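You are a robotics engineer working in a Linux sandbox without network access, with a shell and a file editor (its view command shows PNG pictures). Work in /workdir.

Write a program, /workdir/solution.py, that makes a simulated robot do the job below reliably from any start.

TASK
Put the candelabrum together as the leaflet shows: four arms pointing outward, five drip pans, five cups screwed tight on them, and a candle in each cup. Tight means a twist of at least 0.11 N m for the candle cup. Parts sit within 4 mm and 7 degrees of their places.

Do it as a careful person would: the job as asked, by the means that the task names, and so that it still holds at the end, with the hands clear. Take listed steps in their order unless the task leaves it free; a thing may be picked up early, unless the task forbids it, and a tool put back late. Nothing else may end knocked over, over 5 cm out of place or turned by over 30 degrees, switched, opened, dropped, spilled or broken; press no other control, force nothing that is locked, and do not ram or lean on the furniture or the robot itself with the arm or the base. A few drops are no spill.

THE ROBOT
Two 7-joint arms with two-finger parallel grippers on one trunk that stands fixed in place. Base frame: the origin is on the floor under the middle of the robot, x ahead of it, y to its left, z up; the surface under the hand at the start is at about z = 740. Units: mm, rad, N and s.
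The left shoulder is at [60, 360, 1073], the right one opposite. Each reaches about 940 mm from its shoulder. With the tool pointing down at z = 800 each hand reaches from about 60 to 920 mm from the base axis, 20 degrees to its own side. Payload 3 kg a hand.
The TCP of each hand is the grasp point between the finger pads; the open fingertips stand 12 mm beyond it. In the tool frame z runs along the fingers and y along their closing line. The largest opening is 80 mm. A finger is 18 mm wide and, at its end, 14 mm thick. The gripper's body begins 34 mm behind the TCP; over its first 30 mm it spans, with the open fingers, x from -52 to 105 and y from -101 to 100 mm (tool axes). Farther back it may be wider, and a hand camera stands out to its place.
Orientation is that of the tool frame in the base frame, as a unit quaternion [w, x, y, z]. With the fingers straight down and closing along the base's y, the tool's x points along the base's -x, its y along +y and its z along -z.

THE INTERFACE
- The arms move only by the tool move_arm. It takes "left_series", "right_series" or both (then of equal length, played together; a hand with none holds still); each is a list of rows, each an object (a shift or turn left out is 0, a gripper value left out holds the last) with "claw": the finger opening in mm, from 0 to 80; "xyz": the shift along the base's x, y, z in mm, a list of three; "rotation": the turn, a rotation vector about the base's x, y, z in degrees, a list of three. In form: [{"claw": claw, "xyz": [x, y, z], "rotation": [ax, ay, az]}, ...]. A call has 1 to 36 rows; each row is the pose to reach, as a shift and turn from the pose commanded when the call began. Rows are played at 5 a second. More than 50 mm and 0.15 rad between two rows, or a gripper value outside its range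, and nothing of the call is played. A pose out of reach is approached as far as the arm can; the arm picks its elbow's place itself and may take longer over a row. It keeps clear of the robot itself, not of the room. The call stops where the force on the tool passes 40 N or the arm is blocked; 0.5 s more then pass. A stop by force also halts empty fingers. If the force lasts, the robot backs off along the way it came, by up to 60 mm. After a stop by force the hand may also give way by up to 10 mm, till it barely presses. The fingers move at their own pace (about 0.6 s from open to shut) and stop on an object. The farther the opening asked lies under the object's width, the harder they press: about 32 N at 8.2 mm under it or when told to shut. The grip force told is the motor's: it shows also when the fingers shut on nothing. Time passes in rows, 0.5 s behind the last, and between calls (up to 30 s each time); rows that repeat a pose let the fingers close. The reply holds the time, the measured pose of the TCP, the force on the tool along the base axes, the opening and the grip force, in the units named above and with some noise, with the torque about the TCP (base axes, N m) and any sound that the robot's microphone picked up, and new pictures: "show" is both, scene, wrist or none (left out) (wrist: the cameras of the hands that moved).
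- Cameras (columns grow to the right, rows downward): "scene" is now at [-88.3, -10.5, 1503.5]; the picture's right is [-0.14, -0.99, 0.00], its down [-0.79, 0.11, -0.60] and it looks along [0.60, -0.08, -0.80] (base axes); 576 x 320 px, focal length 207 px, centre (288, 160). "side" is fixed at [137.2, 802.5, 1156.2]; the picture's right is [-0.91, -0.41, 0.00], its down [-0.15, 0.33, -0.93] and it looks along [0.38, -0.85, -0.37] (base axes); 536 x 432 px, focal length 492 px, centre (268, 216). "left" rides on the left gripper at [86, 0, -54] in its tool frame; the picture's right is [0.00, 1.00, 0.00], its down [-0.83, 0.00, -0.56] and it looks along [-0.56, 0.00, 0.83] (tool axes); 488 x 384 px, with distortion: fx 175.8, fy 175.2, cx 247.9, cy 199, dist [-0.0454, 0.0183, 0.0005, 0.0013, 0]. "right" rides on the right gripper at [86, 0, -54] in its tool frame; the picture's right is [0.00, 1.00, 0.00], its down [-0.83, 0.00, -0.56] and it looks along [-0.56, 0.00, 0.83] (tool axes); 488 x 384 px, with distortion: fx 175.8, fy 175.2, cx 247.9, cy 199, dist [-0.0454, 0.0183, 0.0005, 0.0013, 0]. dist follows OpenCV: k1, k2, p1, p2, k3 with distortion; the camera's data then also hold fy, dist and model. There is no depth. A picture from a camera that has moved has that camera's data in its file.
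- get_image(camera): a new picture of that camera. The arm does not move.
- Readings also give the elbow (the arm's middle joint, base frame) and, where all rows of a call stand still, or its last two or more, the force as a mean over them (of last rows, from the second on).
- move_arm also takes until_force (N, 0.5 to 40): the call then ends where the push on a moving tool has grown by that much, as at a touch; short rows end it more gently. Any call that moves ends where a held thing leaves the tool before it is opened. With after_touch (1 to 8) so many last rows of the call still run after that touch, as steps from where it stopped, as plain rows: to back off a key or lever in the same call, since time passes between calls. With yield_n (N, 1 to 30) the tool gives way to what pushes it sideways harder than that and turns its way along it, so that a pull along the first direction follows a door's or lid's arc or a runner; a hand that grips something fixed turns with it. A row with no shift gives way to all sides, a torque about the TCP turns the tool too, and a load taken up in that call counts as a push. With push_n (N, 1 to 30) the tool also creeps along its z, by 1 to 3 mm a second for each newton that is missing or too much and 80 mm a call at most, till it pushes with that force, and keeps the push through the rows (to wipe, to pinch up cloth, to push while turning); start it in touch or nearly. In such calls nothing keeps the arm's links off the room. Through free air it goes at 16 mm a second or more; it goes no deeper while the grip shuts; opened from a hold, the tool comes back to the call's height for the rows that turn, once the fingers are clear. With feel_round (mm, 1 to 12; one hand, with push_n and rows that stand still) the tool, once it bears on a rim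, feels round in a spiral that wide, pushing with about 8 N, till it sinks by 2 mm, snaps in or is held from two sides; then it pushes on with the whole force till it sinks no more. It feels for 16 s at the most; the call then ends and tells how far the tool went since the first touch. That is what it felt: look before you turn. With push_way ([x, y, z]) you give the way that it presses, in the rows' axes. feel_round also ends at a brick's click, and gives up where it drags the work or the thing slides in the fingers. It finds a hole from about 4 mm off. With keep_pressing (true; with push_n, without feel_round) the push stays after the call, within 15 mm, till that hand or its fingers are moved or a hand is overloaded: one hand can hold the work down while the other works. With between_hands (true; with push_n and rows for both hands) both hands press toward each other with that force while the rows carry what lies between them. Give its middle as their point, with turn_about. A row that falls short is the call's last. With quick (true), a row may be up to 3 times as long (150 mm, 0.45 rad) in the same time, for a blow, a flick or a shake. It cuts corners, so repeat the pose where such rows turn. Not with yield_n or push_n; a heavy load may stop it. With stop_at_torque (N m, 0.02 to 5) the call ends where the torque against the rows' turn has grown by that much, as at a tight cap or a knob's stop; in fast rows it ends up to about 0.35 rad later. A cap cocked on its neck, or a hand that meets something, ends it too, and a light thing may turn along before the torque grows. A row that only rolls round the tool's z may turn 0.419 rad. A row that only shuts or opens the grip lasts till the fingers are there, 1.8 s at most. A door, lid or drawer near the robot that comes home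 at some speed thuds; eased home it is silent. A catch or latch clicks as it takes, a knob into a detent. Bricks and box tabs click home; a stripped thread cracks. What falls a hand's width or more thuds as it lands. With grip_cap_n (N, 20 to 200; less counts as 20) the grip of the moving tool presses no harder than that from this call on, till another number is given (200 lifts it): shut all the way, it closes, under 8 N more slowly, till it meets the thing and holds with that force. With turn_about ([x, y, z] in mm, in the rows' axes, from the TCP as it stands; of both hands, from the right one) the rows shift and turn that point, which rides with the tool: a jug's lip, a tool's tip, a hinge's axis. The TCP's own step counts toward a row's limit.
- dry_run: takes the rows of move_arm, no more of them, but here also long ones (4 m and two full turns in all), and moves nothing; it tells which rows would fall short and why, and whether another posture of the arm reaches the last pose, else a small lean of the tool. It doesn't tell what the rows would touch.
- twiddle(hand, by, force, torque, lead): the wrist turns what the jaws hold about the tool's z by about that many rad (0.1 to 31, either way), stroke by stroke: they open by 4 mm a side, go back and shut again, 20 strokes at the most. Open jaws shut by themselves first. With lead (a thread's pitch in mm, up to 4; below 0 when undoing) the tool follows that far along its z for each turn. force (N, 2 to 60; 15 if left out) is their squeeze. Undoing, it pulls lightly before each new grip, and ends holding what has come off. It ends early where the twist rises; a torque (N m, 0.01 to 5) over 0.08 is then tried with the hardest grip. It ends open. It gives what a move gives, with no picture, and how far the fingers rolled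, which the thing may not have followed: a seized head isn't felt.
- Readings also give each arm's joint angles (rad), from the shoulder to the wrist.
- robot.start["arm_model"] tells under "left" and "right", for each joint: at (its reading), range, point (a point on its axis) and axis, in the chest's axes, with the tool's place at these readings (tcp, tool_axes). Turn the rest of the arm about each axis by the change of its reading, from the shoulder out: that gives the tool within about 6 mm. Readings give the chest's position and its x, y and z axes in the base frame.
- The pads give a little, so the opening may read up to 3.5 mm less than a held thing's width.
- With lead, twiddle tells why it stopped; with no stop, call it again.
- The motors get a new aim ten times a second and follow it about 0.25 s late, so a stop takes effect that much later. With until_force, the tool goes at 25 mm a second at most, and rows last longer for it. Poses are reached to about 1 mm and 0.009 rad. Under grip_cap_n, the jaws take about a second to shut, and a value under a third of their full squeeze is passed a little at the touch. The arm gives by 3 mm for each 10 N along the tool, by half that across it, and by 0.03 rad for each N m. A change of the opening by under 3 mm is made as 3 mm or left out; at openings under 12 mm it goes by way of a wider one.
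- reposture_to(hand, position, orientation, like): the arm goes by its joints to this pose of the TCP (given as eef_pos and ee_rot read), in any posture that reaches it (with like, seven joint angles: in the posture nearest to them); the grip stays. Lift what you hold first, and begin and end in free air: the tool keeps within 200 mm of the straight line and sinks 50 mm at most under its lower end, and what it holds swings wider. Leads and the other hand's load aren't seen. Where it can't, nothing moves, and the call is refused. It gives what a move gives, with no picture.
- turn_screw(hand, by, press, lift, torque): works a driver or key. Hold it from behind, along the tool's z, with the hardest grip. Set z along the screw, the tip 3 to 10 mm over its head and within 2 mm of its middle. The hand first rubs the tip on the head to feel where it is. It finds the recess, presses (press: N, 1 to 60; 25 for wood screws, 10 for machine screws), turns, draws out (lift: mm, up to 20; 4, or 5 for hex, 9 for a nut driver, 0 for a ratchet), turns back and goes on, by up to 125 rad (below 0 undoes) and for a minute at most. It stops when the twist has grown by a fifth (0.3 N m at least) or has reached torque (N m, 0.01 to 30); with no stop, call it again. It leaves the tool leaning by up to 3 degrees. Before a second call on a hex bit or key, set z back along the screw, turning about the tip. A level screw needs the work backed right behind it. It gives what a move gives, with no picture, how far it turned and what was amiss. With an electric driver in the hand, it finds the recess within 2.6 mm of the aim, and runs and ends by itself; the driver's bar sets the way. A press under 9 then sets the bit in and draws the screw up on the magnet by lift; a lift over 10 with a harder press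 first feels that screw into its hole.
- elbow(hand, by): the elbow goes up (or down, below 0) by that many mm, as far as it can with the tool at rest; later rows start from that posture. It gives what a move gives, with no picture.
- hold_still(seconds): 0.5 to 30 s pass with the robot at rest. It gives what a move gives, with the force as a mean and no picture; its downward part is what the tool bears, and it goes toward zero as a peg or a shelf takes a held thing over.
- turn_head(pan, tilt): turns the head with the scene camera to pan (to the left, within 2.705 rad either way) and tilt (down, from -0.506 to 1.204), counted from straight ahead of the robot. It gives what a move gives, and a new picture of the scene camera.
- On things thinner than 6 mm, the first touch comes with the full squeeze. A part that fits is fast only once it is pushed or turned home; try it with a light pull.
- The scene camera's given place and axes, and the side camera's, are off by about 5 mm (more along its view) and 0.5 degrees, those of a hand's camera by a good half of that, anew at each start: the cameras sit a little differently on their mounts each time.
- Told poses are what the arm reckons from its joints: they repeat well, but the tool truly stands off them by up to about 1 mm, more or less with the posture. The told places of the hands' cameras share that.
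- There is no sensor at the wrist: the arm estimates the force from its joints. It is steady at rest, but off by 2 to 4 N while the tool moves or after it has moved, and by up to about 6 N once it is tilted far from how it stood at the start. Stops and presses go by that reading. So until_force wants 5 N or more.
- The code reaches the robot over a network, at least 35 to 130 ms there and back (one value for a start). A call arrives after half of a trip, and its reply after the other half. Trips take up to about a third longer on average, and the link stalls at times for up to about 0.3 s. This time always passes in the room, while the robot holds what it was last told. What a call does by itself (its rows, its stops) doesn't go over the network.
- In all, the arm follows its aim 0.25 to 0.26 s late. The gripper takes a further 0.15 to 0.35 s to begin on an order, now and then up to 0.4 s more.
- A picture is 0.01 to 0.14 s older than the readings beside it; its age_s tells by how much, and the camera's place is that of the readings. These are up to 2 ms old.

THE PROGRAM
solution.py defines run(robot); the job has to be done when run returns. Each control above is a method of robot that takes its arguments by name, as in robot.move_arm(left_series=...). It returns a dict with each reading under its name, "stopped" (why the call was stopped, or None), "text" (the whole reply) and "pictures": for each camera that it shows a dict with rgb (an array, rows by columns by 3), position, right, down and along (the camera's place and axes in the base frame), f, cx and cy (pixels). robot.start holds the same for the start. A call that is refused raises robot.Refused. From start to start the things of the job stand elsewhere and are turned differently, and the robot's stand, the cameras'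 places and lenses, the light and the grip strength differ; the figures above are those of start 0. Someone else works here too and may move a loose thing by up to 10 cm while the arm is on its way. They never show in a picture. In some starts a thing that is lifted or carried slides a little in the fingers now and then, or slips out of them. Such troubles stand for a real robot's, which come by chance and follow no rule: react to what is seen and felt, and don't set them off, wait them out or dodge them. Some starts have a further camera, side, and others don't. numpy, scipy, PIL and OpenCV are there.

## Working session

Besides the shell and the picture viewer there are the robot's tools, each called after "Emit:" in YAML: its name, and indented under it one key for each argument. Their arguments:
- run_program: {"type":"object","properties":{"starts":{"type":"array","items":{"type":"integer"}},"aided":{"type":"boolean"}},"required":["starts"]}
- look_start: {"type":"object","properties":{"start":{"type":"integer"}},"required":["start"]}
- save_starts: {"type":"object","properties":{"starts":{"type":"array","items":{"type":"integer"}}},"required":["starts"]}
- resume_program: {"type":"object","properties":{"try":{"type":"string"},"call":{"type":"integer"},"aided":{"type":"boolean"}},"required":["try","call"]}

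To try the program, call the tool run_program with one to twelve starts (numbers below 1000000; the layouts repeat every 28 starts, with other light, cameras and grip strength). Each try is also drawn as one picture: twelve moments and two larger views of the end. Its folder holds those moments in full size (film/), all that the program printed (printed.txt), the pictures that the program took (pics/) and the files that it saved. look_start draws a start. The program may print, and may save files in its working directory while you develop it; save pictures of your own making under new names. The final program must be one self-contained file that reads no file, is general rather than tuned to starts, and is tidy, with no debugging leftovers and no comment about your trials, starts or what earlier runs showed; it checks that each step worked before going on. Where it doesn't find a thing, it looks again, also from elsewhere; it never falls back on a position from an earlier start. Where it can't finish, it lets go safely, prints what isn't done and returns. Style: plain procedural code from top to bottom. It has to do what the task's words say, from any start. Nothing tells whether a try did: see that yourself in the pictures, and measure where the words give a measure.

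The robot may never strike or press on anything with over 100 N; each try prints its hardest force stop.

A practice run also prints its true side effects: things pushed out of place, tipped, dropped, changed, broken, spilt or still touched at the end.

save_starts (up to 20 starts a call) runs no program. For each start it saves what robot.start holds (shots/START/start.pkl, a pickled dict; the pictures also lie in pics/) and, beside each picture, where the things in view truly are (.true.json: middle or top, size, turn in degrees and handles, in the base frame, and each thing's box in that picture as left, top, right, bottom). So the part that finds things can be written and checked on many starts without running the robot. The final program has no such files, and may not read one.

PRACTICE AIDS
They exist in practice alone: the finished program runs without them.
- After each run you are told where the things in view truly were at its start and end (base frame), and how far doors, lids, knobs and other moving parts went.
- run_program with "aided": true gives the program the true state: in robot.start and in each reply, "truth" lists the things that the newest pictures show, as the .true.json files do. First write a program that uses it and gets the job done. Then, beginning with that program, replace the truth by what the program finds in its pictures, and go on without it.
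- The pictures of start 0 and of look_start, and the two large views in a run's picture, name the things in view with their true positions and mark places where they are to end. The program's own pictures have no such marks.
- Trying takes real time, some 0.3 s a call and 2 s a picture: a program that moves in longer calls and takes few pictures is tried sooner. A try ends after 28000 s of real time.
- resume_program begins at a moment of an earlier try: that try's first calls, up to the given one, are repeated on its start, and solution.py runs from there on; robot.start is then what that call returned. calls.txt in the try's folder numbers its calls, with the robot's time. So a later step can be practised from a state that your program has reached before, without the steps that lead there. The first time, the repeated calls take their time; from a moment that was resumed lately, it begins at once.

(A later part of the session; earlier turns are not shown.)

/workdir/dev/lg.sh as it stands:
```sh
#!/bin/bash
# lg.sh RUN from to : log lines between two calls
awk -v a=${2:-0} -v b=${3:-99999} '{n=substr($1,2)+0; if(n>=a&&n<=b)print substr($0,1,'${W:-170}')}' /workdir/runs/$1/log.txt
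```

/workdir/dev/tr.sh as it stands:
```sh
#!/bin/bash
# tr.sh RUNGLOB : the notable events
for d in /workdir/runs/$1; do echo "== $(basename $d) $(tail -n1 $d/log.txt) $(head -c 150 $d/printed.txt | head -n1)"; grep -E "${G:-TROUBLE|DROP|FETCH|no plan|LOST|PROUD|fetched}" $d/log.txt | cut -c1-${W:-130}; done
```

Emit:
run_program:
  starts: [100,101,102,103,104,105,106,107,108,109,110,111]

```text
start 100: the program ran to its end; ended at 1499 s after 470 calls; force stops 0; side effects: none; picture: runs/022_start100/film.png
truly, at the start (base frame, mm): candelabrum arm middle [621.0, 34.0, 761.0], turned 179.0 degrees; candelabrum arm middle [525.0, 158.0, 769.0], turned 77.0 degrees; candelabrum arm middle [718.0, -245.0, 761.0], turned -53.0 degrees; candelabrum arm middle [388.0, 216.0, 761.0], turned -104.0 degrees; drip pan middle [429.0, 328.0, 746.0], turned 80.0 degrees; short candle middle [422.0, -453.0, 790.0], turned -67.0 degrees; drip pan middle [771.0, 51.0, 746.0], turned -167.0 degrees; short candle middle [470.0, -432.0, 790.0], turned -67.0 degrees; drip pan middle [645.0, 346.0, 746.0], turned 175.0 degrees; short candle middle [519.0, -411.0, 790.0], turned -67.0 degrees; drip pan middle [811.0, 281.0, 746.0], turned -11.0 degrees; short candle middle [567.0, -390.0, 790.0], turned -67.0 degrees; drip pan middle [437.0, -19.0, 746.0], turned -8.0 degrees; short candle middle [616.0, -368.0, 790.0], turned -67.0 degrees; candle cup middle [405.0, -117.0, 756.0], turned -36.0 degrees; candle cup middle [405.0, -279.0, 756.0], turned 35.0 degrees
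truly, at the end (base frame, mm): candelabrum arm middle [547.0, -148.0, 824.0], turned -135.0 degrees; candelabrum arm middle [548.0, -53.0, 824.0], turned 135.0 degrees; candelabrum arm middle [643.0, -53.0, 824.0], turned 45.0 degrees; candelabrum arm middle [643.0, -148.0, 824.0], turned -45.0 degrees; drip pan middle [672.0, -23.0, 840.0], turned -18.0 degrees; short candle middle [595.0, -101.0, 924.0], turned -22.0 degrees; drip pan middle [518.0, -178.0, 840.0], turned 164.0 degrees; short candle middle [674.0, -22.0, 896.0], turned -1.0 degrees; drip pan middle [518.0, -23.0, 840.0], turned 130.0 degrees; short candle middle [516.0, -178.0, 896.0], turned -42.0 degrees; drip pan middle [596.0, -100.0, 868.0], turned -20.0 degrees; short candle middle [674.0, -179.0, 896.0], turned -53.0 degrees; drip pan middle [672.0, -178.0, 840.0], turned -135.0 degrees; short candle middle [516.0, -22.0, 896.0], turned -32.0 degrees; candle cup middle [595.0, -100.0, 880.0], turned 31.0 degrees; candle cup middle [673.0, -178.0, 853.0], turned -17.0 degrees
The candelabrum is put together.

start 101: the program ran to its end; ended at 1642 s after 518 calls; force stops 0; side effects: none; picture: runs/022_start101/film.png
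truly, at the start (base frame, mm): candelabrum arm middle [702.0, 162.0, 761.0], turned 58.0 degrees; candelabrum arm middle [405.0, 60.0, 761.0], turned -179.0 degrees; candelabrum arm middle [471.0, 235.0, 766.0], turned -82.0 degrees; candelabrum arm middle [557.0, 281.0, 761.0], turned -1.0 degrees; drip pan middle [445.0, 412.0, 746.0], turned 25.0 degrees; short candle middle [445.0, -480.0, 790.0], turned -63.0 degrees; drip pan middle [682.0, 344.0, 746.0], turned 28.0 degrees; short candle middle [492.0, -456.0, 790.0], turned -63.0 degrees; drip pan middle [791.0, 238.0, 746.0], turned -4.0 degrees; short candle middle [539.0, -432.0, 790.0], turned -63.0 degrees; drip pan middle [718.0, -9.0, 746.0], turned -107.0 degrees; short candle middle [586.0, -407.0, 790.0], turned -63.0 degrees; drip pan middle [467.0, -13.0, 746.0], turned 2.0 degrees; short candle middle [633.0, -383.0, 790.0], turned -63.0 degrees; candle cup middle [517.0, -185.0, 756.0], turned -83.0 degrees; candle cup middle [709.0, -77.0, 756.0], turned -37.0 degrees
truly, at the end (base frame, mm): candelabrum arm middle [643.0, -3.0, 824.0], turned 45.0 degrees; candelabrum arm middle [643.0, -98.0, 824.0], turned -45.0 degrees; candelabrum arm middle [547.0, -98.0, 824.0], turned -135.0 degrees; candelabrum arm middle [548.0, -2.0, 824.0], turned 135.0 degrees; drip pan middle [595.0, -51.0, 868.0], turned -30.0 degrees; short candle middle [594.0, -50.0, 924.0], turned -18.0 degrees; drip pan middle [518.0, 27.0, 840.0], turned 24.0 degrees; short candle middle [673.0, 28.0, 896.0], turned 1.0 degrees; drip pan middle [672.0, 27.0, 840.0], turned 2.0 degrees; short candle middle [673.0, -129.0, 896.0], turned -48.0 degrees; drip pan middle [518.0, -127.0, 840.0], turned 138.0 degrees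; short candle middle [517.0, 28.0, 896.0], turned -27.0 degrees; drip pan middle [672.0, -128.0, 840.0], turned 158.0 degrees; short candle middle [517.0, -129.0, 896.0], turned -37.0 degrees; candle cup middle [595.0, -50.0, 880.0], turned -98.0 degrees; candle cup middle [518.0, 28.0, 853.0], turned 57.0 degrees
The candelabrum is put together.

start 102: the program ran to its end; ended at 1799 s after 569 calls; force stops 0; side effects: none; picture: runs/022_start102/film.png
truly, at the start (base frame, mm): candelabrum arm middle [476.0, -232.0, 761.0], turned 105.0 degrees; candelabrum arm middle [420.0, -24.0, 761.0], turned -171.0 degrees; candelabrum arm middle [772.0, 82.0, 761.0], turned -59.0 degrees; candelabrum arm middle [744.0, 243.0, 761.0], turned 0.0 degrees; drip pan middle [422.0, 199.0, 746.0], turned -128.0 degrees; short candle middle [512.0, -501.0, 790.0], turned -91.0 degrees; drip pan middle [677.0, 310.0, 746.0], turned 67.0 degrees; short candle middle [565.0, -502.0, 790.0], turned -91.0 degrees; drip pan middle [546.0, 215.0, 746.0], turned -47.0 degrees; short candle middle [618.0, -503.0, 790.0], turned -91.0 degrees; drip pan middle [676.0, 26.0, 746.0], turned 77.0 degrees; short candle middle [671.0, -504.0, 790.0], turned -91.0 degrees; drip pan middle [449.0, -90.0, 746.0], turned 72.0 degrees; short candle middle [724.0, -505.0, 790.0], turned -91.0 degrees; candle cup middle [521.0, -380.0, 756.0], turned -123.0 degrees; candle cup middle [667.0, -46.0, 756.0], turned 29.0 degrees
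truly, at the end (base frame, mm): candelabrum arm middle [643.0, -103.0, 824.0], turned 45.0 degrees; candelabrum arm middle [642.0, -198.0, 824.0], turned -45.0 degrees; candelabrum arm middle [547.0, -198.0, 824.0], turned -135.0 degrees; candelabrum arm middle [548.0, -102.0, 824.0], turned 135.0 degrees; drip pan middle [596.0, -150.0, 868.0], turned 137.0 degrees; short candle middle [517.0, -72.0, 896.0], turned -17.0 degrees; drip pan middle [518.0, -72.0, 840.0], turned 75.0 degrees; short candle middle [674.0, -72.0, 896.0], turned -77.0 degrees; drip pan middle [672.0, -73.0, 840.0], turned -140.0 degrees; short candle middle [516.0, -228.0, 896.0], turned -27.0 degrees; drip pan middle [672.0, -227.0, 840.0], turned -49.0 degrees; short candle middle [673.0, -229.0, 896.0], turned -36.0 degrees; drip pan middle [517.0, -227.0, 840.0], turned -35.0 degrees; short candle middle [595.0, -151.0, 924.0], turned -47.0 degrees; candle cup middle [595.0, -150.0, 880.0], turned -114.0 degrees; candle cup middle [517.0, -72.0, 853.0], turned 85.0 degrees
The candelabrum is put together.

start 103: the program ran to its end; ended at 1693 s after 511 calls; force stops 0; side effects: none; picture: runs/022_start103/film.png
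truly, at the start (base frame, mm): candelabrum arm middle [384.0, -7.0, 761.0], turned -176.0 degrees; candelabrum arm middle [700.0, -73.0, 761.0], turned -44.0 degrees; candelabrum arm middle [614.0, 124.0, 766.0], turned 113.0 degrees; candelabrum arm middle [414.0, -178.0, 761.0], turned 98.0 degrees; drip pan middle [381.0, 285.0, 746.0], turned 11.0 degrees; short candle middle [387.0, -497.0, 790.0], turned -101.0 degrees; drip pan middle [508.0, 6.0, 746.0], turned -85.0 degrees; short candle middle [439.0, -507.0, 790.0], turned -101.0 degrees; drip pan middle [507.0, 262.0, 746.0], turned 175.0 degrees; short candle middle [491.0, -518.0, 790.0], turned -101.0 degrees; drip pan middle [582.0, 251.0, 746.0], turned 101.0 degrees; short candle middle [543.0, -528.0, 790.0], turned -101.0 degrees; drip pan middle [637.0, 374.0, 746.0], turned 137.0 degrees; short candle middle [595.0, -538.0, 790.0], turned -101.0 degrees; candle cup middle [388.0, -75.0, 756.0], turned 166.0 degrees; candle cup middle [682.0, -163.0, 756.0], turned -103.0 degrees
truly, at the end (base frame, mm): candelabrum arm middle [497.0, -148.0, 824.0], turned -135.0 degrees; candelabrum arm middle [592.0, -148.0, 824.0], turned -45.0 degrees; candelabrum arm middle [593.0, -53.0, 824.0], turned 45.0 degrees; candelabrum arm middle [498.0, -52.0, 824.0], turned 135.0 degrees; drip pan middle [622.0, -23.0, 840.0], turned -83.0 degrees; short candle middle [467.0, -21.0, 896.0], turned 14.0 degrees; drip pan middle [622.0, -177.0, 840.0], turned 111.0 degrees; short candle middle [467.0, -179.0, 896.0], turned -37.0 degrees; drip pan middle [546.0, -100.0, 868.0], turned -141.0 degrees; short candle middle [623.0, -179.0, 896.0], turned -47.0 degrees; drip pan middle [468.0, -178.0, 840.0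], turned 6.0 degrees; short candle middle [624.0, -22.0, 896.0], turned -16.0 degrees; drip pan middle [468.0, -23.0, 840.0], turned 112.0 degrees; short candle middle [545.0, -101.0, 924.0], turned -56.0 degrees; candle cup middle [545.0, -100.0, 880.0], turned -129.0 degrees; candle cup middle [623.0, -23.0, 853.0], turned -19.0 degrees
The candelabrum is put together.

start 104: the program ran to its end; ended at 1590 s after 504 calls; force stops 0; side effects: none; picture: runs/022_start104/film.png
truly, at the start (base frame, mm): candelabrum arm middle [409.0, -242.0, 761.0], turned 88.0 degrees; candelabrum arm middle [649.0, -32.0, 761.0], turned -157.0 degrees; candelabrum arm middle [454.0, -121.0, 761.0], turned 158.0 degrees; candelabrum arm middle [744.0, -107.0, 761.0], turned -91.0 degrees; drip pan middle [491.0, 310.0, 746.0], turned -87.0 degrees; short candle middle [467.0, -475.0, 790.0], turned -79.0 degrees; drip pan middle [485.0, 238.0, 746.0], turned 166.0 degrees; short candle middle [519.0, -465.0, 790.0], turned -79.0 degrees; drip pan middle [593.0, 211.0, 746.0], turned -24.0 degrees; short candle middle [571.0, -455.0, 790.0], turned -79.0 degrees; drip pan middle [794.0, 231.0, 746.0], turned 177.0 degrees; short candle middle [623.0, -445.0, 790.0], turned -79.0 degrees; drip pan middle [683.0, 64.0, 746.0], turned -60.0 degrees; short candle middle [675.0, -435.0, 790.0], turned -79.0 degrees; candle cup middle [753.0, -234.0, 756.0], turned -164.0 degrees; candle cup middle [463.0, -614.0, 756.0], turned -80.0 degrees
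truly, at the end (base frame, mm): candelabrum arm middle [643.0, -103.0, 824.0], turned 45.0 degrees; candelabrum arm middle [642.0, -198.0, 824.0], turned -45.0 degrees; candelabrum arm middle [548.0, -102.0, 824.0], turned 135.0 degrees; candelabrum arm middle [547.0, -198.0, 824.0], turned -135.0 degrees; drip pan middle [518.0, -72.0, 840.0], turned -53.0 degrees; short candle middle [594.0, -151.0, 924.0], turned -34.0 degrees; drip pan middle [672.0, -73.0, 840.0], turned 11.0 degrees; short candle middle [516.0, -72.0, 896.0], turned -4.0 degrees; drip pan middle [517.0, -227.0, 840.0], turned -121.0 degrees; short candle middle [673.0, -229.0, 896.0], turned -44.0 degrees; drip pan middle [595.0, -150.0, 868.0], turned 138.0 degrees; short candle middle [516.0, -228.0, 896.0], turned -54.0 degrees; drip pan middle [672.0, -228.0, 840.0], turned 147.0 degrees; short candle middle [673.0, -72.0, 896.0], turned -34.0 degrees; candle cup middle [595.0, -150.0, 880.0], turned -118.0 degrees; candle cup middle [673.0, -73.0, 853.0], turned -35.0 degrees
The candelabrum is put together.

start 105: the program ran to its end; ended at 1577 s after 471 calls; force stops 0; side effects: none; picture: runs/022_start105/film.png
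truly, at the start (base frame, mm): candelabrum arm middle [681.0, -135.0, 761.0], turned 3.0 degrees; candelabrum arm middle [689.0, -207.0, 761.0], turned 8.0 degrees; candelabrum arm middle [644.0, -48.0, 761.0], turned 72.0 degrees; candelabrum arm middle [724.0, 162.0, 761.0], turned -5.0 degrees; drip pan middle [365.0, -105.0, 746.0], turned 133.0 degrees; short candle middle [379.0, -577.0, 790.0], turned -100.0 degrees; drip pan middle [515.0, 131.0, 746.0], turned 163.0 degrees; short candle middle [431.0, -586.0, 790.0], turned -100.0 degrees; drip pan middle [563.0, 231.0, 746.0], turned -81.0 degrees; short candle middle [484.0, -595.0, 790.0], turned -100.0 degrees; drip pan middle [725.0, 2.0, 746.0], turned -97.0 degrees; short candle middle [536.0, -604.0, 790.0], turned -100.0 degrees; drip pan middle [400.0, -246.0, 746.0], turned -74.0 degrees; short candle middle [588.0, -613.0, 790.0], turned -100.0 degrees; candle cup middle [409.0, -393.0, 756.0], turned 49.0 degrees; candle cup middle [486.0, -374.0, 756.0], turned 100.0 degrees
truly, at the end (base frame, mm): candelabrum arm middle [497.0, -248.0, 824.0], turned -135.0 degrees; candelabrum arm middle [593.0, -248.0, 824.0], turned -45.0 degrees; candelabrum arm middle [593.0, -153.0, 824.0], turned 45.0 degrees; candelabrum arm middle [498.0, -152.0, 824.0], turned 135.0 degrees; drip pan middle [622.0, -277.0, 840.0], turned 7.0 degrees; short candle middle [467.0, -122.0, 896.0], turned -26.0 degrees; drip pan middle [623.0, -123.0, 840.0], turned 88.0 degrees; short candle middle [624.0, -278.0, 896.0], turned -47.0 degrees; drip pan middle [468.0, -122.0, 840.0], turned -139.0 degrees; short candle middle [623.0, -122.0, 896.0], turned -36.0 degrees; drip pan middle [545.0, -200.0, 868.0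], turned 163.0 degrees; short candle middle [467.0, -278.0, 896.0], turned -36.0 degrees; drip pan middle [468.0, -278.0, 840.0], turned 20.0 degrees; short candle middle [544.0, -200.0, 924.0], turned -56.0 degrees; candle cup middle [545.0, -200.0, 880.0], turned 51.0 degrees; candle cup middle [467.0, -122.0, 853.0], turned 120.0 degrees
The candelabrum is put together.

start 106: the program ran to its end; ended at 1842 s after 646 calls; force stops 0; side effects: none; picture: runs/022_start106/film.png
truly, at the start (base frame, mm): candelabrum arm middle [349.0, 75.0, 761.0], turned 102.0 degrees; candelabrum arm middle [436.0, 312.0, 761.0], turned 10.0 degrees; candelabrum arm middle [427.0, -119.0, 761.0], turned -97.0 degrees; candelabrum arm middle [479.0, -324.0, 761.0], turned -135.0 degrees; drip pan middle [693.0, 22.0, 746.0], turned -87.0 degrees; short candle middle [442.0, -472.0, 790.0], turned -87.0 degrees; drip pan middle [725.0, 179.0, 746.0], turned -63.0 degrees; short candle middle [495.0, -469.0, 790.0], turned -87.0 degrees; drip pan middle [698.0, -116.0, 746.0], turned 30.0 degrees; short candle middle [548.0, -467.0, 790.0], turned -87.0 degrees; drip pan middle [670.0, 287.0, 746.0], turned 27.0 degrees; short candle middle [600.0, -464.0, 790.0], turned -87.0 degrees; drip pan middle [640.0, 171.0, 746.0], turned -102.0 degrees; short candle middle [653.0, -462.0, 790.0], turned -87.0 degrees; candle cup middle [372.0, -319.0, 756.0], turned -127.0 degrees; candle cup middle [569.0, -651.0, 756.0], turned -52.0 degrees
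truly, at the end (base frame, mm): candelabrum arm middle [592.0, -198.0, 824.0], turned -45.0 degrees; candelabrum arm middle [497.0, -103.0, 824.0], turned 135.0 degrees; candelabrum arm middle [593.0, -103.0, 824.0], turned 45.0 degrees; candelabrum arm middle [497.0, -198.0, 824.0], turned -135.0 degrees; drip pan middle [623.0, -228.0, 840.0], turned 69.0 degrees; short candle middle [545.0, -151.0, 924.0], turned -43.0 degrees; drip pan middle [622.0, -73.0, 840.0], turned -77.0 degrees; short candle middle [466.0, -228.0, 896.0], turned -42.0 degrees; drip pan middle [468.0, -227.0, 840.0], turned 55.0 degrees; short candle middle [624.0, -72.0, 896.0], turned -3.0 degrees; drip pan middle [467.0, -73.0, 840.0], turned 41.0 degrees; short candle middle [624.0, -229.0, 896.0], turned -12.0 degrees; drip pan middle [546.0, -150.0, 868.0], turned 102.0 degrees; short candle middle [467.0, -71.0, 896.0], turned 7.0 degrees; candle cup middle [545.0, -150.0, 880.0], turned -84.0 degrees; candle cup middle [623.0, -228.0, 853.0], turned 37.0 degrees
The candelabrum is put together.

start 107: the program ran to its end; ended at 1579 s after 494 calls; force stops 0; side effects: none; picture: runs/022_start107/film.png
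truly, at the start (base frame, mm): candelabrum arm middle [761.0, 111.0, 761.0], turned 143.0 degrees; candelabrum arm middle [430.0, 41.0, 761.0], turned -87.0 degrees; candelabrum arm middle [602.0, 11.0, 769.0], turned 90.0 degrees; candelabrum arm middle [782.0, -189.0, 761.0], turned 13.0 degrees; drip pan middle [538.0, 183.0, 746.0], turned 61.0 degrees; short candle middle [529.0, -664.0, 790.0], turned -68.0 degrees; drip pan middle [772.0, 247.0, 746.0], turned -96.0 degrees; short candle middle [578.0, -644.0, 790.0], turned -68.0 degrees; drip pan middle [833.0, -27.0, 746.0], turned -29.0 degrees; short candle middle [628.0, -624.0, 790.0], turned -68.0 degrees; drip pan middle [617.0, 273.0, 746.0], turned 164.0 degrees; short candle middle [677.0, -604.0, 790.0], turned -68.0 degrees; drip pan middle [727.0, -50.0, 746.0], turned 60.0 degrees; short candle middle [726.0, -584.0, 790.0], turned -68.0 degrees; candle cup middle [464.0, -161.0, 756.0], turned -164.0 degrees; candle cup middle [445.0, -102.0, 756.0], turned 174.0 degrees
truly, at the end (base frame, mm): candelabrum arm middle [597.0, -153.0, 824.0], turned 135.0 degrees; candelabrum arm middle [692.0, -248.0, 824.0], turned -45.0 degrees; candelabrum arm middle [693.0, -153.0, 824.0], turned 45.0 degrees; candelabrum arm middle [597.0, -248.0, 824.0], turned -135.0 degrees; drip pan middle [723.0, -123.0, 840.0], turned -34.0 degrees; short candle middle [645.0, -200.0, 924.0], turned -22.0 degrees; drip pan middle [645.0, -200.0, 868.0], turned 90.0 degrees; short candle middle [567.0, -121.0, 896.0], turned -13.0 degrees; drip pan middle [568.0, -277.0, 840.0], turned -4.0 degrees; short candle middle [723.0, -279.0, 896.0], turned -14.0 degrees; drip pan middle [568.0, -123.0, 840.0],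 turned 39.0 degrees; short candle middle [724.0, -122.0, 896.0], turned -3.0 degrees; drip pan middle [721.0, -278.0, 840.0], turned -64.0 degrees; short candle middle [567.0, -279.0, 896.0], turned -63.0 degrees; candle cup middle [645.0, -200.0, 880.0], turned -142.0 degrees; candle cup middle [723.0, -123.0, 853.0], turned 76.0 degrees
The candelabrum is put together.

start 108: the program ran to its end; ended at 1453 s after 433 calls; force stops 0; side effects: none; picture: runs/022_start108/film.png
truly, at the start (base frame, mm): candelabrum arm middle [821.0, 188.0, 761.0], turned 10.0 degrees; candelabrum arm middle [419.0, -126.0, 761.0], turned -51.0 degrees; candelabrum arm middle [652.0, -208.0, 761.0], turned -22.0 degrees; candelabrum arm middle [709.0, -15.0, 761.0], turned -178.0 degrees; drip pan middle [520.0, 241.0, 746.0], turned 91.0 degrees; short candle middle [387.0, -456.0, 790.0], turned -87.0 degrees; drip pan middle [398.0, 1.0, 746.0], turned -151.0 degrees; short candle middle [439.0, -453.0, 790.0], turned -87.0 degrees; drip pan middle [436.0, 286.0, 746.0], turned -61.0 degrees; short candle middle [492.0, -449.0, 790.0], turned -87.0 degrees; drip pan middle [643.0, 332.0, 746.0], turned 172.0 degrees; short candle middle [545.0, -446.0, 790.0], turned -87.0 degrees; drip pan middle [678.0, 81.0, 746.0], turned -168.0 degrees; short candle middle [598.0, -443.0, 790.0], turned -87.0 degrees; candle cup middle [479.0, -254.0, 756.0], turned -71.0 degrees; candle cup middle [733.0, -359.0, 756.0], turned 49.0 degrees
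truly, at the end (base frame, mm): candelabrum arm middle [497.0, -53.0, 824.0], turned 135.0 degrees; candelabrum arm middle [497.0, -148.0, 824.0], turned -135.0 degrees; candelabrum arm middle [592.0, -148.0, 824.0], turned -45.0 degrees; candelabrum arm middle [593.0, -53.0, 824.0], turned 45.0 degrees; drip pan middle [546.0, -100.0, 868.0], turned 175.0 degrees; short candle middle [546.0, -100.0, 924.0], turned -42.0 degrees; drip pan middle [623.0, -177.0, 840.0], turned 85.0 degrees; short candle middle [624.0, -22.0, 896.0], turned -22.0 degrees; drip pan middle [622.0, -23.0, 840.0], turned -116.0 degrees; short candle middle [466.0, -22.0, 896.0], turned 8.0 degrees; drip pan middle [468.0, -23.0, 840.0], turned 147.0 degrees; short candle middle [623.0, -179.0, 896.0], turned -12.0 degrees; drip pan middle [467.0, -178.0, 840.0], turned 0.0 degrees; short candle middle [466.0, -178.0, 896.0], turned -2.0 degrees; candle cup middle [545.0, -100.0, 880.0], turned -86.0 degrees; candle cup middle [467.0, -22.0, 853.0], turned 102.0 degrees
The candelabrum is put together.

start 109: the program ran to its end; ended at 1620 s after 515 calls; force stops 0; side effects: none; picture: runs/022_start109/film.png
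truly, at the start (base frame, mm): candelabrum arm middle [505.0, -201.0, 761.0], turned -120.0 degrees; candelabrum arm middle [786.0, 69.0, 761.0], turned -33.0 degrees; candelabrum arm middle [787.0, -47.0, 761.0], turned -76.0 degrees; candelabrum arm middle [497.0, -72.0, 761.0], turned -108.0 degrees; drip pan middle [558.0, 293.0, 746.0], turned -94.0 degrees; short candle middle [600.0, -518.0, 790.0], turned -78.0 degrees; drip pan middle [537.0, 195.0, 746.0], turned -88.0 degrees; short candle middle [652.0, -507.0, 790.0], turned -78.0 degrees; drip pan middle [438.0, 69.0, 746.0], turned 167.0 degrees; short candle middle [704.0, -497.0, 790.0], turned -78.0 degrees; drip pan middle [793.0, 170.0, 746.0], turned 49.0 degrees; short candle middle [756.0, -486.0, 790.0], turned -78.0 degrees; drip pan middle [683.0, 335.0, 746.0], turned -49.0 degrees; short candle middle [808.0, -475.0, 790.0], turned -78.0 degrees; candle cup middle [802.0, -265.0, 756.0], turned 174.0 degrees; candle cup middle [595.0, -404.0, 756.0], turned -100.0 degrees
truly, at the end (base frame, mm): candelabrum arm middle [693.0, -103.0, 824.0], turned 45.0 degrees; candelabrum arm middle [597.0, -103.0, 824.0], turned 135.0 degrees; candelabrum arm middle [597.0, -198.0, 824.0], turned -135.0 degrees; candelabrum arm middle [692.0, -198.0, 824.0], turned -45.0 degrees; drip pan middle [568.0, -72.0, 840.0], turned -117.0 degrees; short candle middle [646.0, -150.0, 924.0], turned -53.0 degrees; drip pan middle [722.0, -228.0, 840.0], turned 87.0 degrees; short candle middle [566.0, -72.0, 896.0], turned -4.0 degrees; drip pan middle [722.0, -74.0, 840.0], turned 110.0 degrees; short candle middle [724.0, -228.0, 896.0], turned -43.0 degrees; drip pan middle [567.0, -228.0, 840.0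], turned 14.0 degrees; short candle middle [566.0, -228.0, 896.0], turned -54.0 degrees; drip pan middle [645.0, -151.0, 868.0], turned -79.0 degrees; short candle middle [724.0, -72.0, 896.0], turned 6.0 degrees; candle cup middle [645.0, -150.0, 880.0], turned -142.0 degrees; candle cup middle [723.0, -73.0, 853.0], turned 24.0 degrees
The candelabrum is put together.

start 110: the program ran to its end; ended at 1425 s after 427 calls; force stops 0; side effects: none; picture: runs/022_start110/film.png
truly, at the start (base frame, mm): candelabrum arm middle [385.0, -109.0, 761.0], turned 167.0 degrees; candelabrum arm middle [397.0, -181.0, 761.0], turned 10.0 degrees; candelabrum arm middle [485.0, 266.0, 761.0], turned 144.0 degrees; candelabrum arm middle [510.0, -350.0, 761.0], turned -159.0 degrees; drip pan middle [399.0, 164.0, 746.0], turned 111.0 degrees; short candle middle [411.0, -587.0, 790.0], turned -81.0 degrees; drip pan middle [666.0, -73.0, 746.0], turned 163.0 degrees; short candle middle [464.0, -579.0, 790.0], turned -81.0 degrees; drip pan middle [734.0, 193.0, 746.0], turned -7.0 degrees; short candle middle [516.0, -570.0, 790.0], turned -81.0 degrees; drip pan middle [679.0, 43.0, 746.0], turned -2.0 degrees; short candle middle [568.0, -561.0, 790.0], turned -81.0 degrees; drip pan middle [743.0, -185.0, 746.0], turned 70.0 degrees; short candle middle [621.0, -553.0, 790.0], turned -81.0 degrees; candle cup middle [389.0, -483.0, 756.0], turned -70.0 degrees; candle cup middle [801.0, -423.0, 756.0], turned 111.0 degrees
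truly, at the end (base frame, mm): candelabrum arm middle [592.0, -248.0, 824.0], turned -45.0 degrees; candelabrum arm middle [498.0, -152.0, 824.0], turned 135.0 degrees; candelabrum arm middle [593.0, -153.0, 824.0], turned 45.0 degrees; candelabrum arm middle [497.0, -248.0, 824.0], turned -135.0 degrees; drip pan middle [622.0, -123.0, 840.0], turned 15.0 degrees; short candle middle [545.0, -200.0, 924.0], turned -37.0 degrees; drip pan middle [622.0, -277.0, 840.0], turned 58.0 degrees; short candle middle [623.0, -278.0, 896.0], turned -26.0 degrees; drip pan middle [468.0, -122.0, 840.0], turned -108.0 degrees; short candle middle [467.0, -121.0, 896.0], turned -26.0 degrees; drip pan middle [545.0, -199.0, 868.0], turned -98.0 degrees; short candle middle [624.0, -122.0, 896.0], turned -36.0 degrees; drip pan middle [468.0, -277.0, 840.0], turned -26.0 degrees; short candle middle [466.0, -278.0, 896.0], turned -56.0 degrees; candle cup middle [545.0, -200.0, 880.0], turned 34.0 degrees; candle cup middle [467.0, -122.0, 853.0], turned -173.0 degrees
The candelabrum is put together.

start 111: the program ran to its end; ended at 1674 s after 526 calls; force stops 0; side effects: none; picture: runs/022_start111/film.png
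truly, at the start (base frame, mm): candelabrum arm middle [697.0, 163.0, 766.0], turned -168.0 degrees; candelabrum arm middle [478.0, 21.0, 761.0], turned 123.0 degrees; candelabrum arm middle [821.0, 209.0, 761.0], turned -120.0 degrees; candelabrum arm middle [796.0, 16.0, 761.0], turned -100.0 degrees; drip pan middle [468.0, 303.0, 746.0], turned 12.0 degrees; short candle middle [524.0, -442.0, 790.0], turned -94.0 degrees; drip pan middle [603.0, 289.0, 746.0], turned -158.0 degrees; short candle middle [577.0, -446.0, 790.0], turned -94.0 degrees; drip pan middle [715.0, 312.0, 746.0], turned 154.0 degrees; short candle middle [630.0, -449.0, 790.0], turned -94.0 degrees; drip pan middle [717.0, 223.0, 746.0], turned -93.0 degrees; short candle middle [683.0, -453.0, 790.0], turned -94.0 degrees; drip pan middle [648.0, 60.0, 746.0], turned -96.0 degrees; short candle middle [736.0, -457.0, 790.0], turned -94.0 degrees; candle cup middle [548.0, -122.0, 756.0], turned 109.0 degrees; candle cup middle [707.0, -323.0, 756.0], turned -1.0 degrees
truly, at the end (base frame, mm): candelabrum arm middle [598.0, -98.0, 824.0], turned -135.0 degrees; candelabrum arm middle [598.0, -3.0, 824.0], turned 135.0 degrees; candelabrum arm middle [693.0, -3.0, 824.0], turned 45.0 degrees; candelabrum arm middle [693.0, -98.0, 824.0], turned -45.0 degrees; drip pan middle [645.0, -51.0, 868.0], turned -85.0 degrees; short candle middle [723.0, -129.0, 896.0], turned -39.0 degrees; drip pan middle [722.0, 27.0, 840.0], turned 129.0 degrees; short candle middle [567.0, -129.0, 896.0], turned -29.0 degrees; drip pan middle [568.0, 27.0, 840.0], turned 149.0 degrees; short candle middle [567.0, 28.0, 896.0], turned -19.0 degrees; drip pan middle [567.0, -128.0, 840.0], turned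 91.0 degrees; short candle middle [723.0, 28.0, 896.0], turned -49.0 degrees; drip pan middle [722.0, -128.0, 840.0], turned 179.0 degrees; short candle middle [645.0, -51.0, 924.0], turned -48.0 degrees; candle cup middle [645.0, -50.0, 880.0], turned 69.0 degrees; candle cup middle [567.0, 28.0, 853.0], turned 56.0 degrees
The candelabrum is put together.
```

```bash
cd /workdir; W=120 G="TROUBLE|FETCH|no plan|LOST|PROUD|FELT|SOUND|OTHER" dev/tr.sh '022_*'; for d in runs/022_*; do echo -n "$(grep -c 'rose to the torque' $d/log.txt) "; done; ls runs/022_start100/film | tail -5
```

```text
== 022_start100 [470 1499] END cpu 120 The candelabrum is put together.
[266 719]    OTHER STUD -3.0214513499489613
== 022_start101 [518 1642] END cpu 140 The candelabrum is put together.
[314 843]    OTHER STUD -2.7548327472021583
== 022_start102 [569 1799] END cpu 175 The candelabrum is put together.
[315 846] TROUBLE the part isn't in the fingers
[378 1090]    OTHER STUD -2.843153933837357
[489 1608] TROUBLE the part isn't in the fingers
== 022_start103 [511 1693] END cpu 169 The candelabrum is put together.
[180 461] TROUBLE the pan isn't where it was
[265 686]    OTHER STUD -3.0526108587654335
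[299 865] TROUBLE the part isn't in the fingers
== 022_start104 [504 1590] END cpu 122 The candelabrum is put together.
[71 202] TROUBLE the part isn't in the fingers
[309 810]    OTHER STUD -3.129870872342849
== 022_start105 [471 1577] END cpu 118 The candelabrum is put together.
[130 351] TROUBLE stopped in row 8 (left hand): the held thing left the tool; the commanded pose is now the measured one
[131 352] TROUBLE the part isn't in the fingers
[329 1075]    OTHER STUD -2.8274968922397647
== 022_start106 [646 1842] END cpu 129 The candelabrum is put together.
[95 255] TROUBLE the hand fell short of its aim
[166 408]    FELT [ 2.17 -1.6  10.1 ] [0.9, -0.7, 0.9]
[194 446]    FELT [ 0.53  1.58 18.15] [0.9, -0.3, -1.0]
[222 485]    FELT [ 0.46  1.8  17.64] [0.1, -1.8, 0.2]
[225 488] TROUBLE the arm won't go into its place
[447 1142]    OTHER STUD -2.540031357343878
[452 1178] TROUBLE the cup's stud can't be reached with this grip
== 022_start107 [494 1579] END cpu 132 The candelabrum is put together.
[140 364] TROUBLE the pan isn't where it was
[280 773]    OTHER STUD -2.2877378944384645
== 022_start108 [433 1454] END cpu 107 The candelabrum is put together.
[238 659]    OTHER STUD -3.175528583082496
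== 022_start109 [515 1620] END cpu 122 The candelabrum is put together.
[174 429] TROUBLE the pan isn't where it was
[318 851]    OTHER STUD -2.668363904309331
== 022_start110 [427 1425] END cpu 111 The candelabrum is put together.
[30 127] TROUBLE the cup isn't where it was
== 022_start111 [526 1674] END cpu 135 The candelabrum is put together.
[190 457] TROUBLE the pan isn't where it was
[311 831]    OTHER STUD -2.578689581384424
10 10 10 10 10 10 10 10 10 10 10 10 07_576s.png
08_887s.png
09_1127s.png
10_1331s.png
11_1499s.png
```

```bash
cd /workdir && W=200 dev/lg.sh 022_start106 84 97 | grep -v "mounted"; echo ...; W=170 dev/lg.sh 022_start106 130 262 | grep -v -E "^\S+ \S+    (lowered|STOP)"; W=170 dev/lg.sh 022_start106 130 226 | grep lowered | awk '{printf "%s ", $0}' | sed -E 's/\[[0-9]+ [0-9]+\] +lowered//g; s/\[[-0-9., ]+,[-0-9., ]+\] True//g; s/ +/ /g'; echo; W=150 dev/lg.sh 022_start105 127 140
```

```text
[86 230] PLAN arm(494.2 246.5 741.2 yaw -150.1 sl 2.4) m0.61 c0.95 left (490.2 244.1 778.4 yaw 30 tilt 18 lean 0) -> 0 (561.4 -132.6 839.4 yaw -135 tilt 16 lean -0) cost 4.4
[88 236]    refresh arm(493.3 245.3 740.6 yaw -150.4 sl 2.4) m0.53 c0.95 by [-0.82 -1.27 -0.66]  
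[93 244]    held arm gap 13.5 met 0.77 by [-0.72 -0.01 -0.34] [ 0.28  0.   -0.08] 
[95 255]    off aim left [-4.99 23.37 43.05] [-0.25 -0.01 10.37] (561.4 -132.6 887.4 yaw 45.5 sl 164.3)
[95 255] TROUBLE the hand fell short of its aim
[97 256]   set down (540.6 219.9 776.8 yaw -0 tilt 16 lean 0) slant 0
...
[130 341]    mounted arm 0 (558.4 -134.5 802.4 yaw 44.4 sl 1.1) met 0.62 shown 0.93 col 1.00 by [-0.54  0.47  0.44] 
[133 347] PLAN arm(358.8 29.3 740.9 yaw 101.8 sl 1.8) m0.56 c0.83 right (357.7 32.9 778.2 yaw 102 tilt -12 lean 0) -> 3 (561.0 -166.6 839.4 yaw -45 tilt -10 lean 1) cost 
[135 354]    refresh arm(358.8 29.2 740.5 yaw 101.7 sl 1.8) m0.59 c0.84 by [-0.06 -0.02 -0.39]  
[140 362]    held arm gap 13.5 met 0.78 by [-0.05  0.71 -0.23] [-0.99  0.18 -0.31] 
[142 373]    held arm gap 13.5 met 0.85 by [-3.01  0.19  1.16] [-0.42 -1.67 -0.11] 
[142 373]    mounted foot None (545.0 -150.4 740.4 yaw 44.8 sl 0.0) met 0.74 shown 0.75 col 1.00 by [ 0.81 -0.53  0.44] 
[142 373]    goal (560.3 -165.7 844.3 yaw -45 tilt -12 lean -1) target (559.8 -165.3 802.0 yaw -45.2 sl 0.0)
[166 408]    FELT [ 2.17 -1.6  10.1 ] [0.9, -0.7, 0.9]
[170 413]    held arm gap 13.5 met 0.81 by [ 0.07 -0.73 -0.23] [0.48 0.2  0.39] 
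[170 413]    mounted foot None (545.0 -150.4 740.4 yaw 44.6 sl 0.0) met 0.75 shown 0.77 col 1.00 by [-0.05 -0.03  0.39] 
[170 413]    goal (560.4 -165.5 844.1 yaw -45 tilt -12 lean -0) target (559.7 -165.4 802.0 yaw -45.4 sl 0.0)
[194 446]    FELT [ 0.53  1.58 18.15] [0.9, -0.3, -1.0]
[198 451]    held arm gap 13.5 met 0.79 by [-0.26 -0.46 -0.16] [ 0.86 -0.13  0.09] 
[198 451]    mounted foot None (545.1 -150.4 740.2 yaw 44.6 sl 0.0) met 0.74 shown 0.76 col 1.00 by [0.13 0.06 0.19] 
[198 451]    goal (560.2 -165.4 844.0 yaw -45 tilt -12 lean 1) target (559.8 -165.3 802.0 yaw -45.4 sl 0.0)
[222 485]    FELT [ 0.46  1.8  17.64] [0.1, -1.8, 0.2]
[225 488] TROUBLE the arm won't go into its place
[227 490]   set down (340.7 -154.8 782.0 yaw 0 tilt -12 lean 1) slant 0
[234 506]    refresh arm(340.7 -154.7 737.3 yaw -0.7 sl 0.2) m0.55 c0.91 by [ 0.05  0.5  -0.47]  
[234 506] REVIEW arm
[237 519]    mounted foot None (545.2 -150.3 740.0 yaw 44.8 sl 0.0) met 0.73 shown 0.83 col 1.00 by [0.07 0.11 0.01] 
[237 519]    mounted arm 0 (560.2 -136.0 802.5 yaw 45.2 sl 1.1) met 0.67 shown 0.93 col 0.99 by [ 0.66 -0.99  0.47] 
[237 519]    mounted arm 1 (530.5 -135.6 802.2 yaw 135.0 sl 1.1) met 0.68 shown 0.93 col 1.00 by [-0.   -0.1   0.16] 
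[237 519]    mounted arm 2 (530.5 -165.0 802.3 yaw -135.3 sl 1.1) met 0.68 shown 0.93 col 1.00 by [ 0.03 -0.19  0.33] 
[239 519] PLAN arm(340.7 -154.7 737.3 yaw -0.7 sl 0.2) m0.55 c0.91 right (343.9 -154.8 774.6 yaw 179 tilt 18 lean 0) -> 3 (562.2 -167.5 839.3 yaw 135 tilt 18 lean 0) cost
[241 526]    refresh arm(337.7 -155.3 740.8 yaw -0.3 sl 2.0) m0.60 c0.96 by [-3.08 -0.58  3.53]  
[241 526]    refresh cup(354.0 -259.3 741.1 yaw 0.0 sl 0.0) m0.77 c0.93 by [-0.19  0.26  0.97]  
[246 534]    held arm gap 13.5 met 0.70 by [ 0.04 -0.17 -0.21] [ 0.42 -0.17  0.04] 
[247 538]    held arm gap 13.5 met 0.67 by [0.35 0.49 0.29] [-0.12  0.07 -0.13] 
[247 538]    mounted foot None (544.9 -150.5 740.1 yaw 45.0 sl 0.0) met 0.81 shown 0.35 col 1.00 by [-0.22 -0.22  0.14] 
[247 538]    goal (562.2 -167.1 839.8 yaw 135 tilt 16 lean -0) target (559.8 -165.3 802.0 yaw -45.0 sl 0.0)
[255 547]    off aim right [-0.46  1.67  0.2 ] [0.34 0.15 0.18] (562.3 -168.1 860.3 yaw -44.7 sl 164.1)
[259 554]    mounted arm 3 (559.8 -165.1 802.6 yaw -44.9 sl 1.1) met 0.66 shown 0.93 col 1.00 by [-0.01  0.27  0.6 ] 
[259 554] REVIEW pan
 [ 0.27 0.1 18.7 ] [ 1.37 0.3 18.5 ] [-1.13 0.6 18.5 ] [ 0.47 -1.4 18.7 ] [ 0.27 1.5 18.5 ] [-1.23 -0.2 18.6 ] [ 0.97 -1.3 18.2 ] [-0.03 1.8 18.6 ] [-0.53 -1.2 18.6 ] [ 1.37 0.7 18.4 ] [-1.83 0.6 18.6 ] [ 2.17 -1.4 10.1 ] [ 1.13 0.58 18.25] [-0.07 -0.22 18.55] [-0.67 0.38 18.55] [ 0.13 -0.52 18.45] [ 1.33 0.48 18.45] [-1.37 -0.42 18.65] [ 0.73 -0.72 18.15] [-0.37 1.28 18.45] [-0.57 -0.92 18.45] [ 1.23 0.08 18.15] [-1.07 0.88 18.15] [ 1.13 1.58 18.15] [ 0.16 0.1 18.04] [ 0.26 0.1 18.04] [-0.14 1.1 17.94] [-0.64 -0.9 17.64] [ 1.06 0. 17.84] [-0.94 0.6 17.64] [ 0.36 -0.6 17.74] [ 0.26 0.9 17.84] [-0.94 -0.8 17.94] [ 1.26 -0.2 17.54] [-0.94 0.7 17.84] [ 0.56 2. 17.64] 
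[129 348]    held pan gap 49.1 met 0.52 by [-0.13  0.1  -0.21] [ 0.01 -0.19 -0.05] 
[130 351]    STOP move_arm stopped in row 8 (left hand): the held thing left the tool; the commanded pose is now the measured one
[130 351] TROUBLE stopped in row 8 (left hand): the held thing left the tool; the commanded pose is now the measured one
[131 352] TROUBLE the part isn't in the fingers
[133 358] REVIEW pan
[136 370]    mounted foot None (544.5 -199.5 740.1 yaw 45.1 sl 0.0) met 0.64 shown 0.75 col 1.00 by [-0.34 -0.17  0.1 ] 
[136 370]    mounted arm 0 (559.3 -184.8 802.5 yaw 45.4 sl 1.1) met 0.60 shown 0.93 col 0.97 by [0.   0.26 0.5 ] 
[136 370]    mounted arm 1 (529.9 -184.8 802.4 yaw 135.3 sl 1.1) met 0.58 shown 0.93 col 1.00 by [ 0.19 -0.17  0.37] 
[136 370]    mounted arm 2 (529.6 -214.1 802.3 yaw -134.9 sl 1.1) met 0.61 shown 0.93 col 1.00 by [ 0.07 -0.08  0.27] 
[136 370]    mounted arm 3 (559.3 -214.2 802.1 yaw -45.0 sl 1.1) met 0.57 shown 0.93 col 0.99 by [-0.18 -0.06  0.06] 
[136 370]    mounted pan 0 (618.1 -127.0 834.5 yaw 45.4 sl 1.1) met 0.23 shown 1.00 col 0.13 by [-3.55 -5.17  0.16] 
[136 370]    mounted pan 1 (468.7 -123.0 834.6 yaw 135.3 sl 1.1) met 0.24 shown 1.00 col 0.20 by [ 1.77 -0.6   0.3 ] 
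[136 370]    mounted pan 2 (466.7 -277.3 834.3 yaw -134.9 sl 1.1) met 0.25 shown 1.00 col 0.23 by [-0.3  -0.4   0.03] 
[136 370]    mounted pan 3 (620.0 -275.0 834.6 yaw -45.0 sl 1.1) met 0.22 shown 0.99 col 0.07 by [-2.    1.87  0.32] 
[136 370]    mounted pan 4 (544.3 -197.3 862.0 yaw 45.1 sl 0.0) met 0.28 shown 1.00 col 0.11 by [-0.19  2.19 -0.01] 
[138 381] SEARCH {'pan': 1} [array([539.1, 161.4, 837.8])]
```

```bash
cd /workdir && python3 - <<'E'
import cv2,glob,numpy as np
im=cv2.imread('runs/022_start100/film.png'); print(im.shape, cv2.imread('runs/022_start100/film/11_1499s.png').shape)
E
cat > dev/ends.py <<'E'
import sys,glob,cv2,numpy as np,re
ims=[]
for d in sorted(glob.glob('/workdir/runs/'+sys.argv[1])):
    fs=sorted(glob.glob(d+'/pics/*.png'),key=lambda f:int(re.findall(r'/(\d+)_[a-z]+\.png',f)[0]))
    im=cv2.imread(fs[-2])[:300,74:414].copy(); cv2.putText(im,d.split('_')[-1],(3,14),0,0.5,(0,0,255),1); ims.append(im)
while len(ims)%4: ims.append(ims[0]*0)
cv2.imwrite('/workdir/view/a.png',np.vstack([np.hstack(ims[i:i+4]) for i in range(0,len(ims),4)]))
E
python3 dev/ends.py '022_*'
```

```text
(1000, 1280, 3) (400, 640, 3)
```

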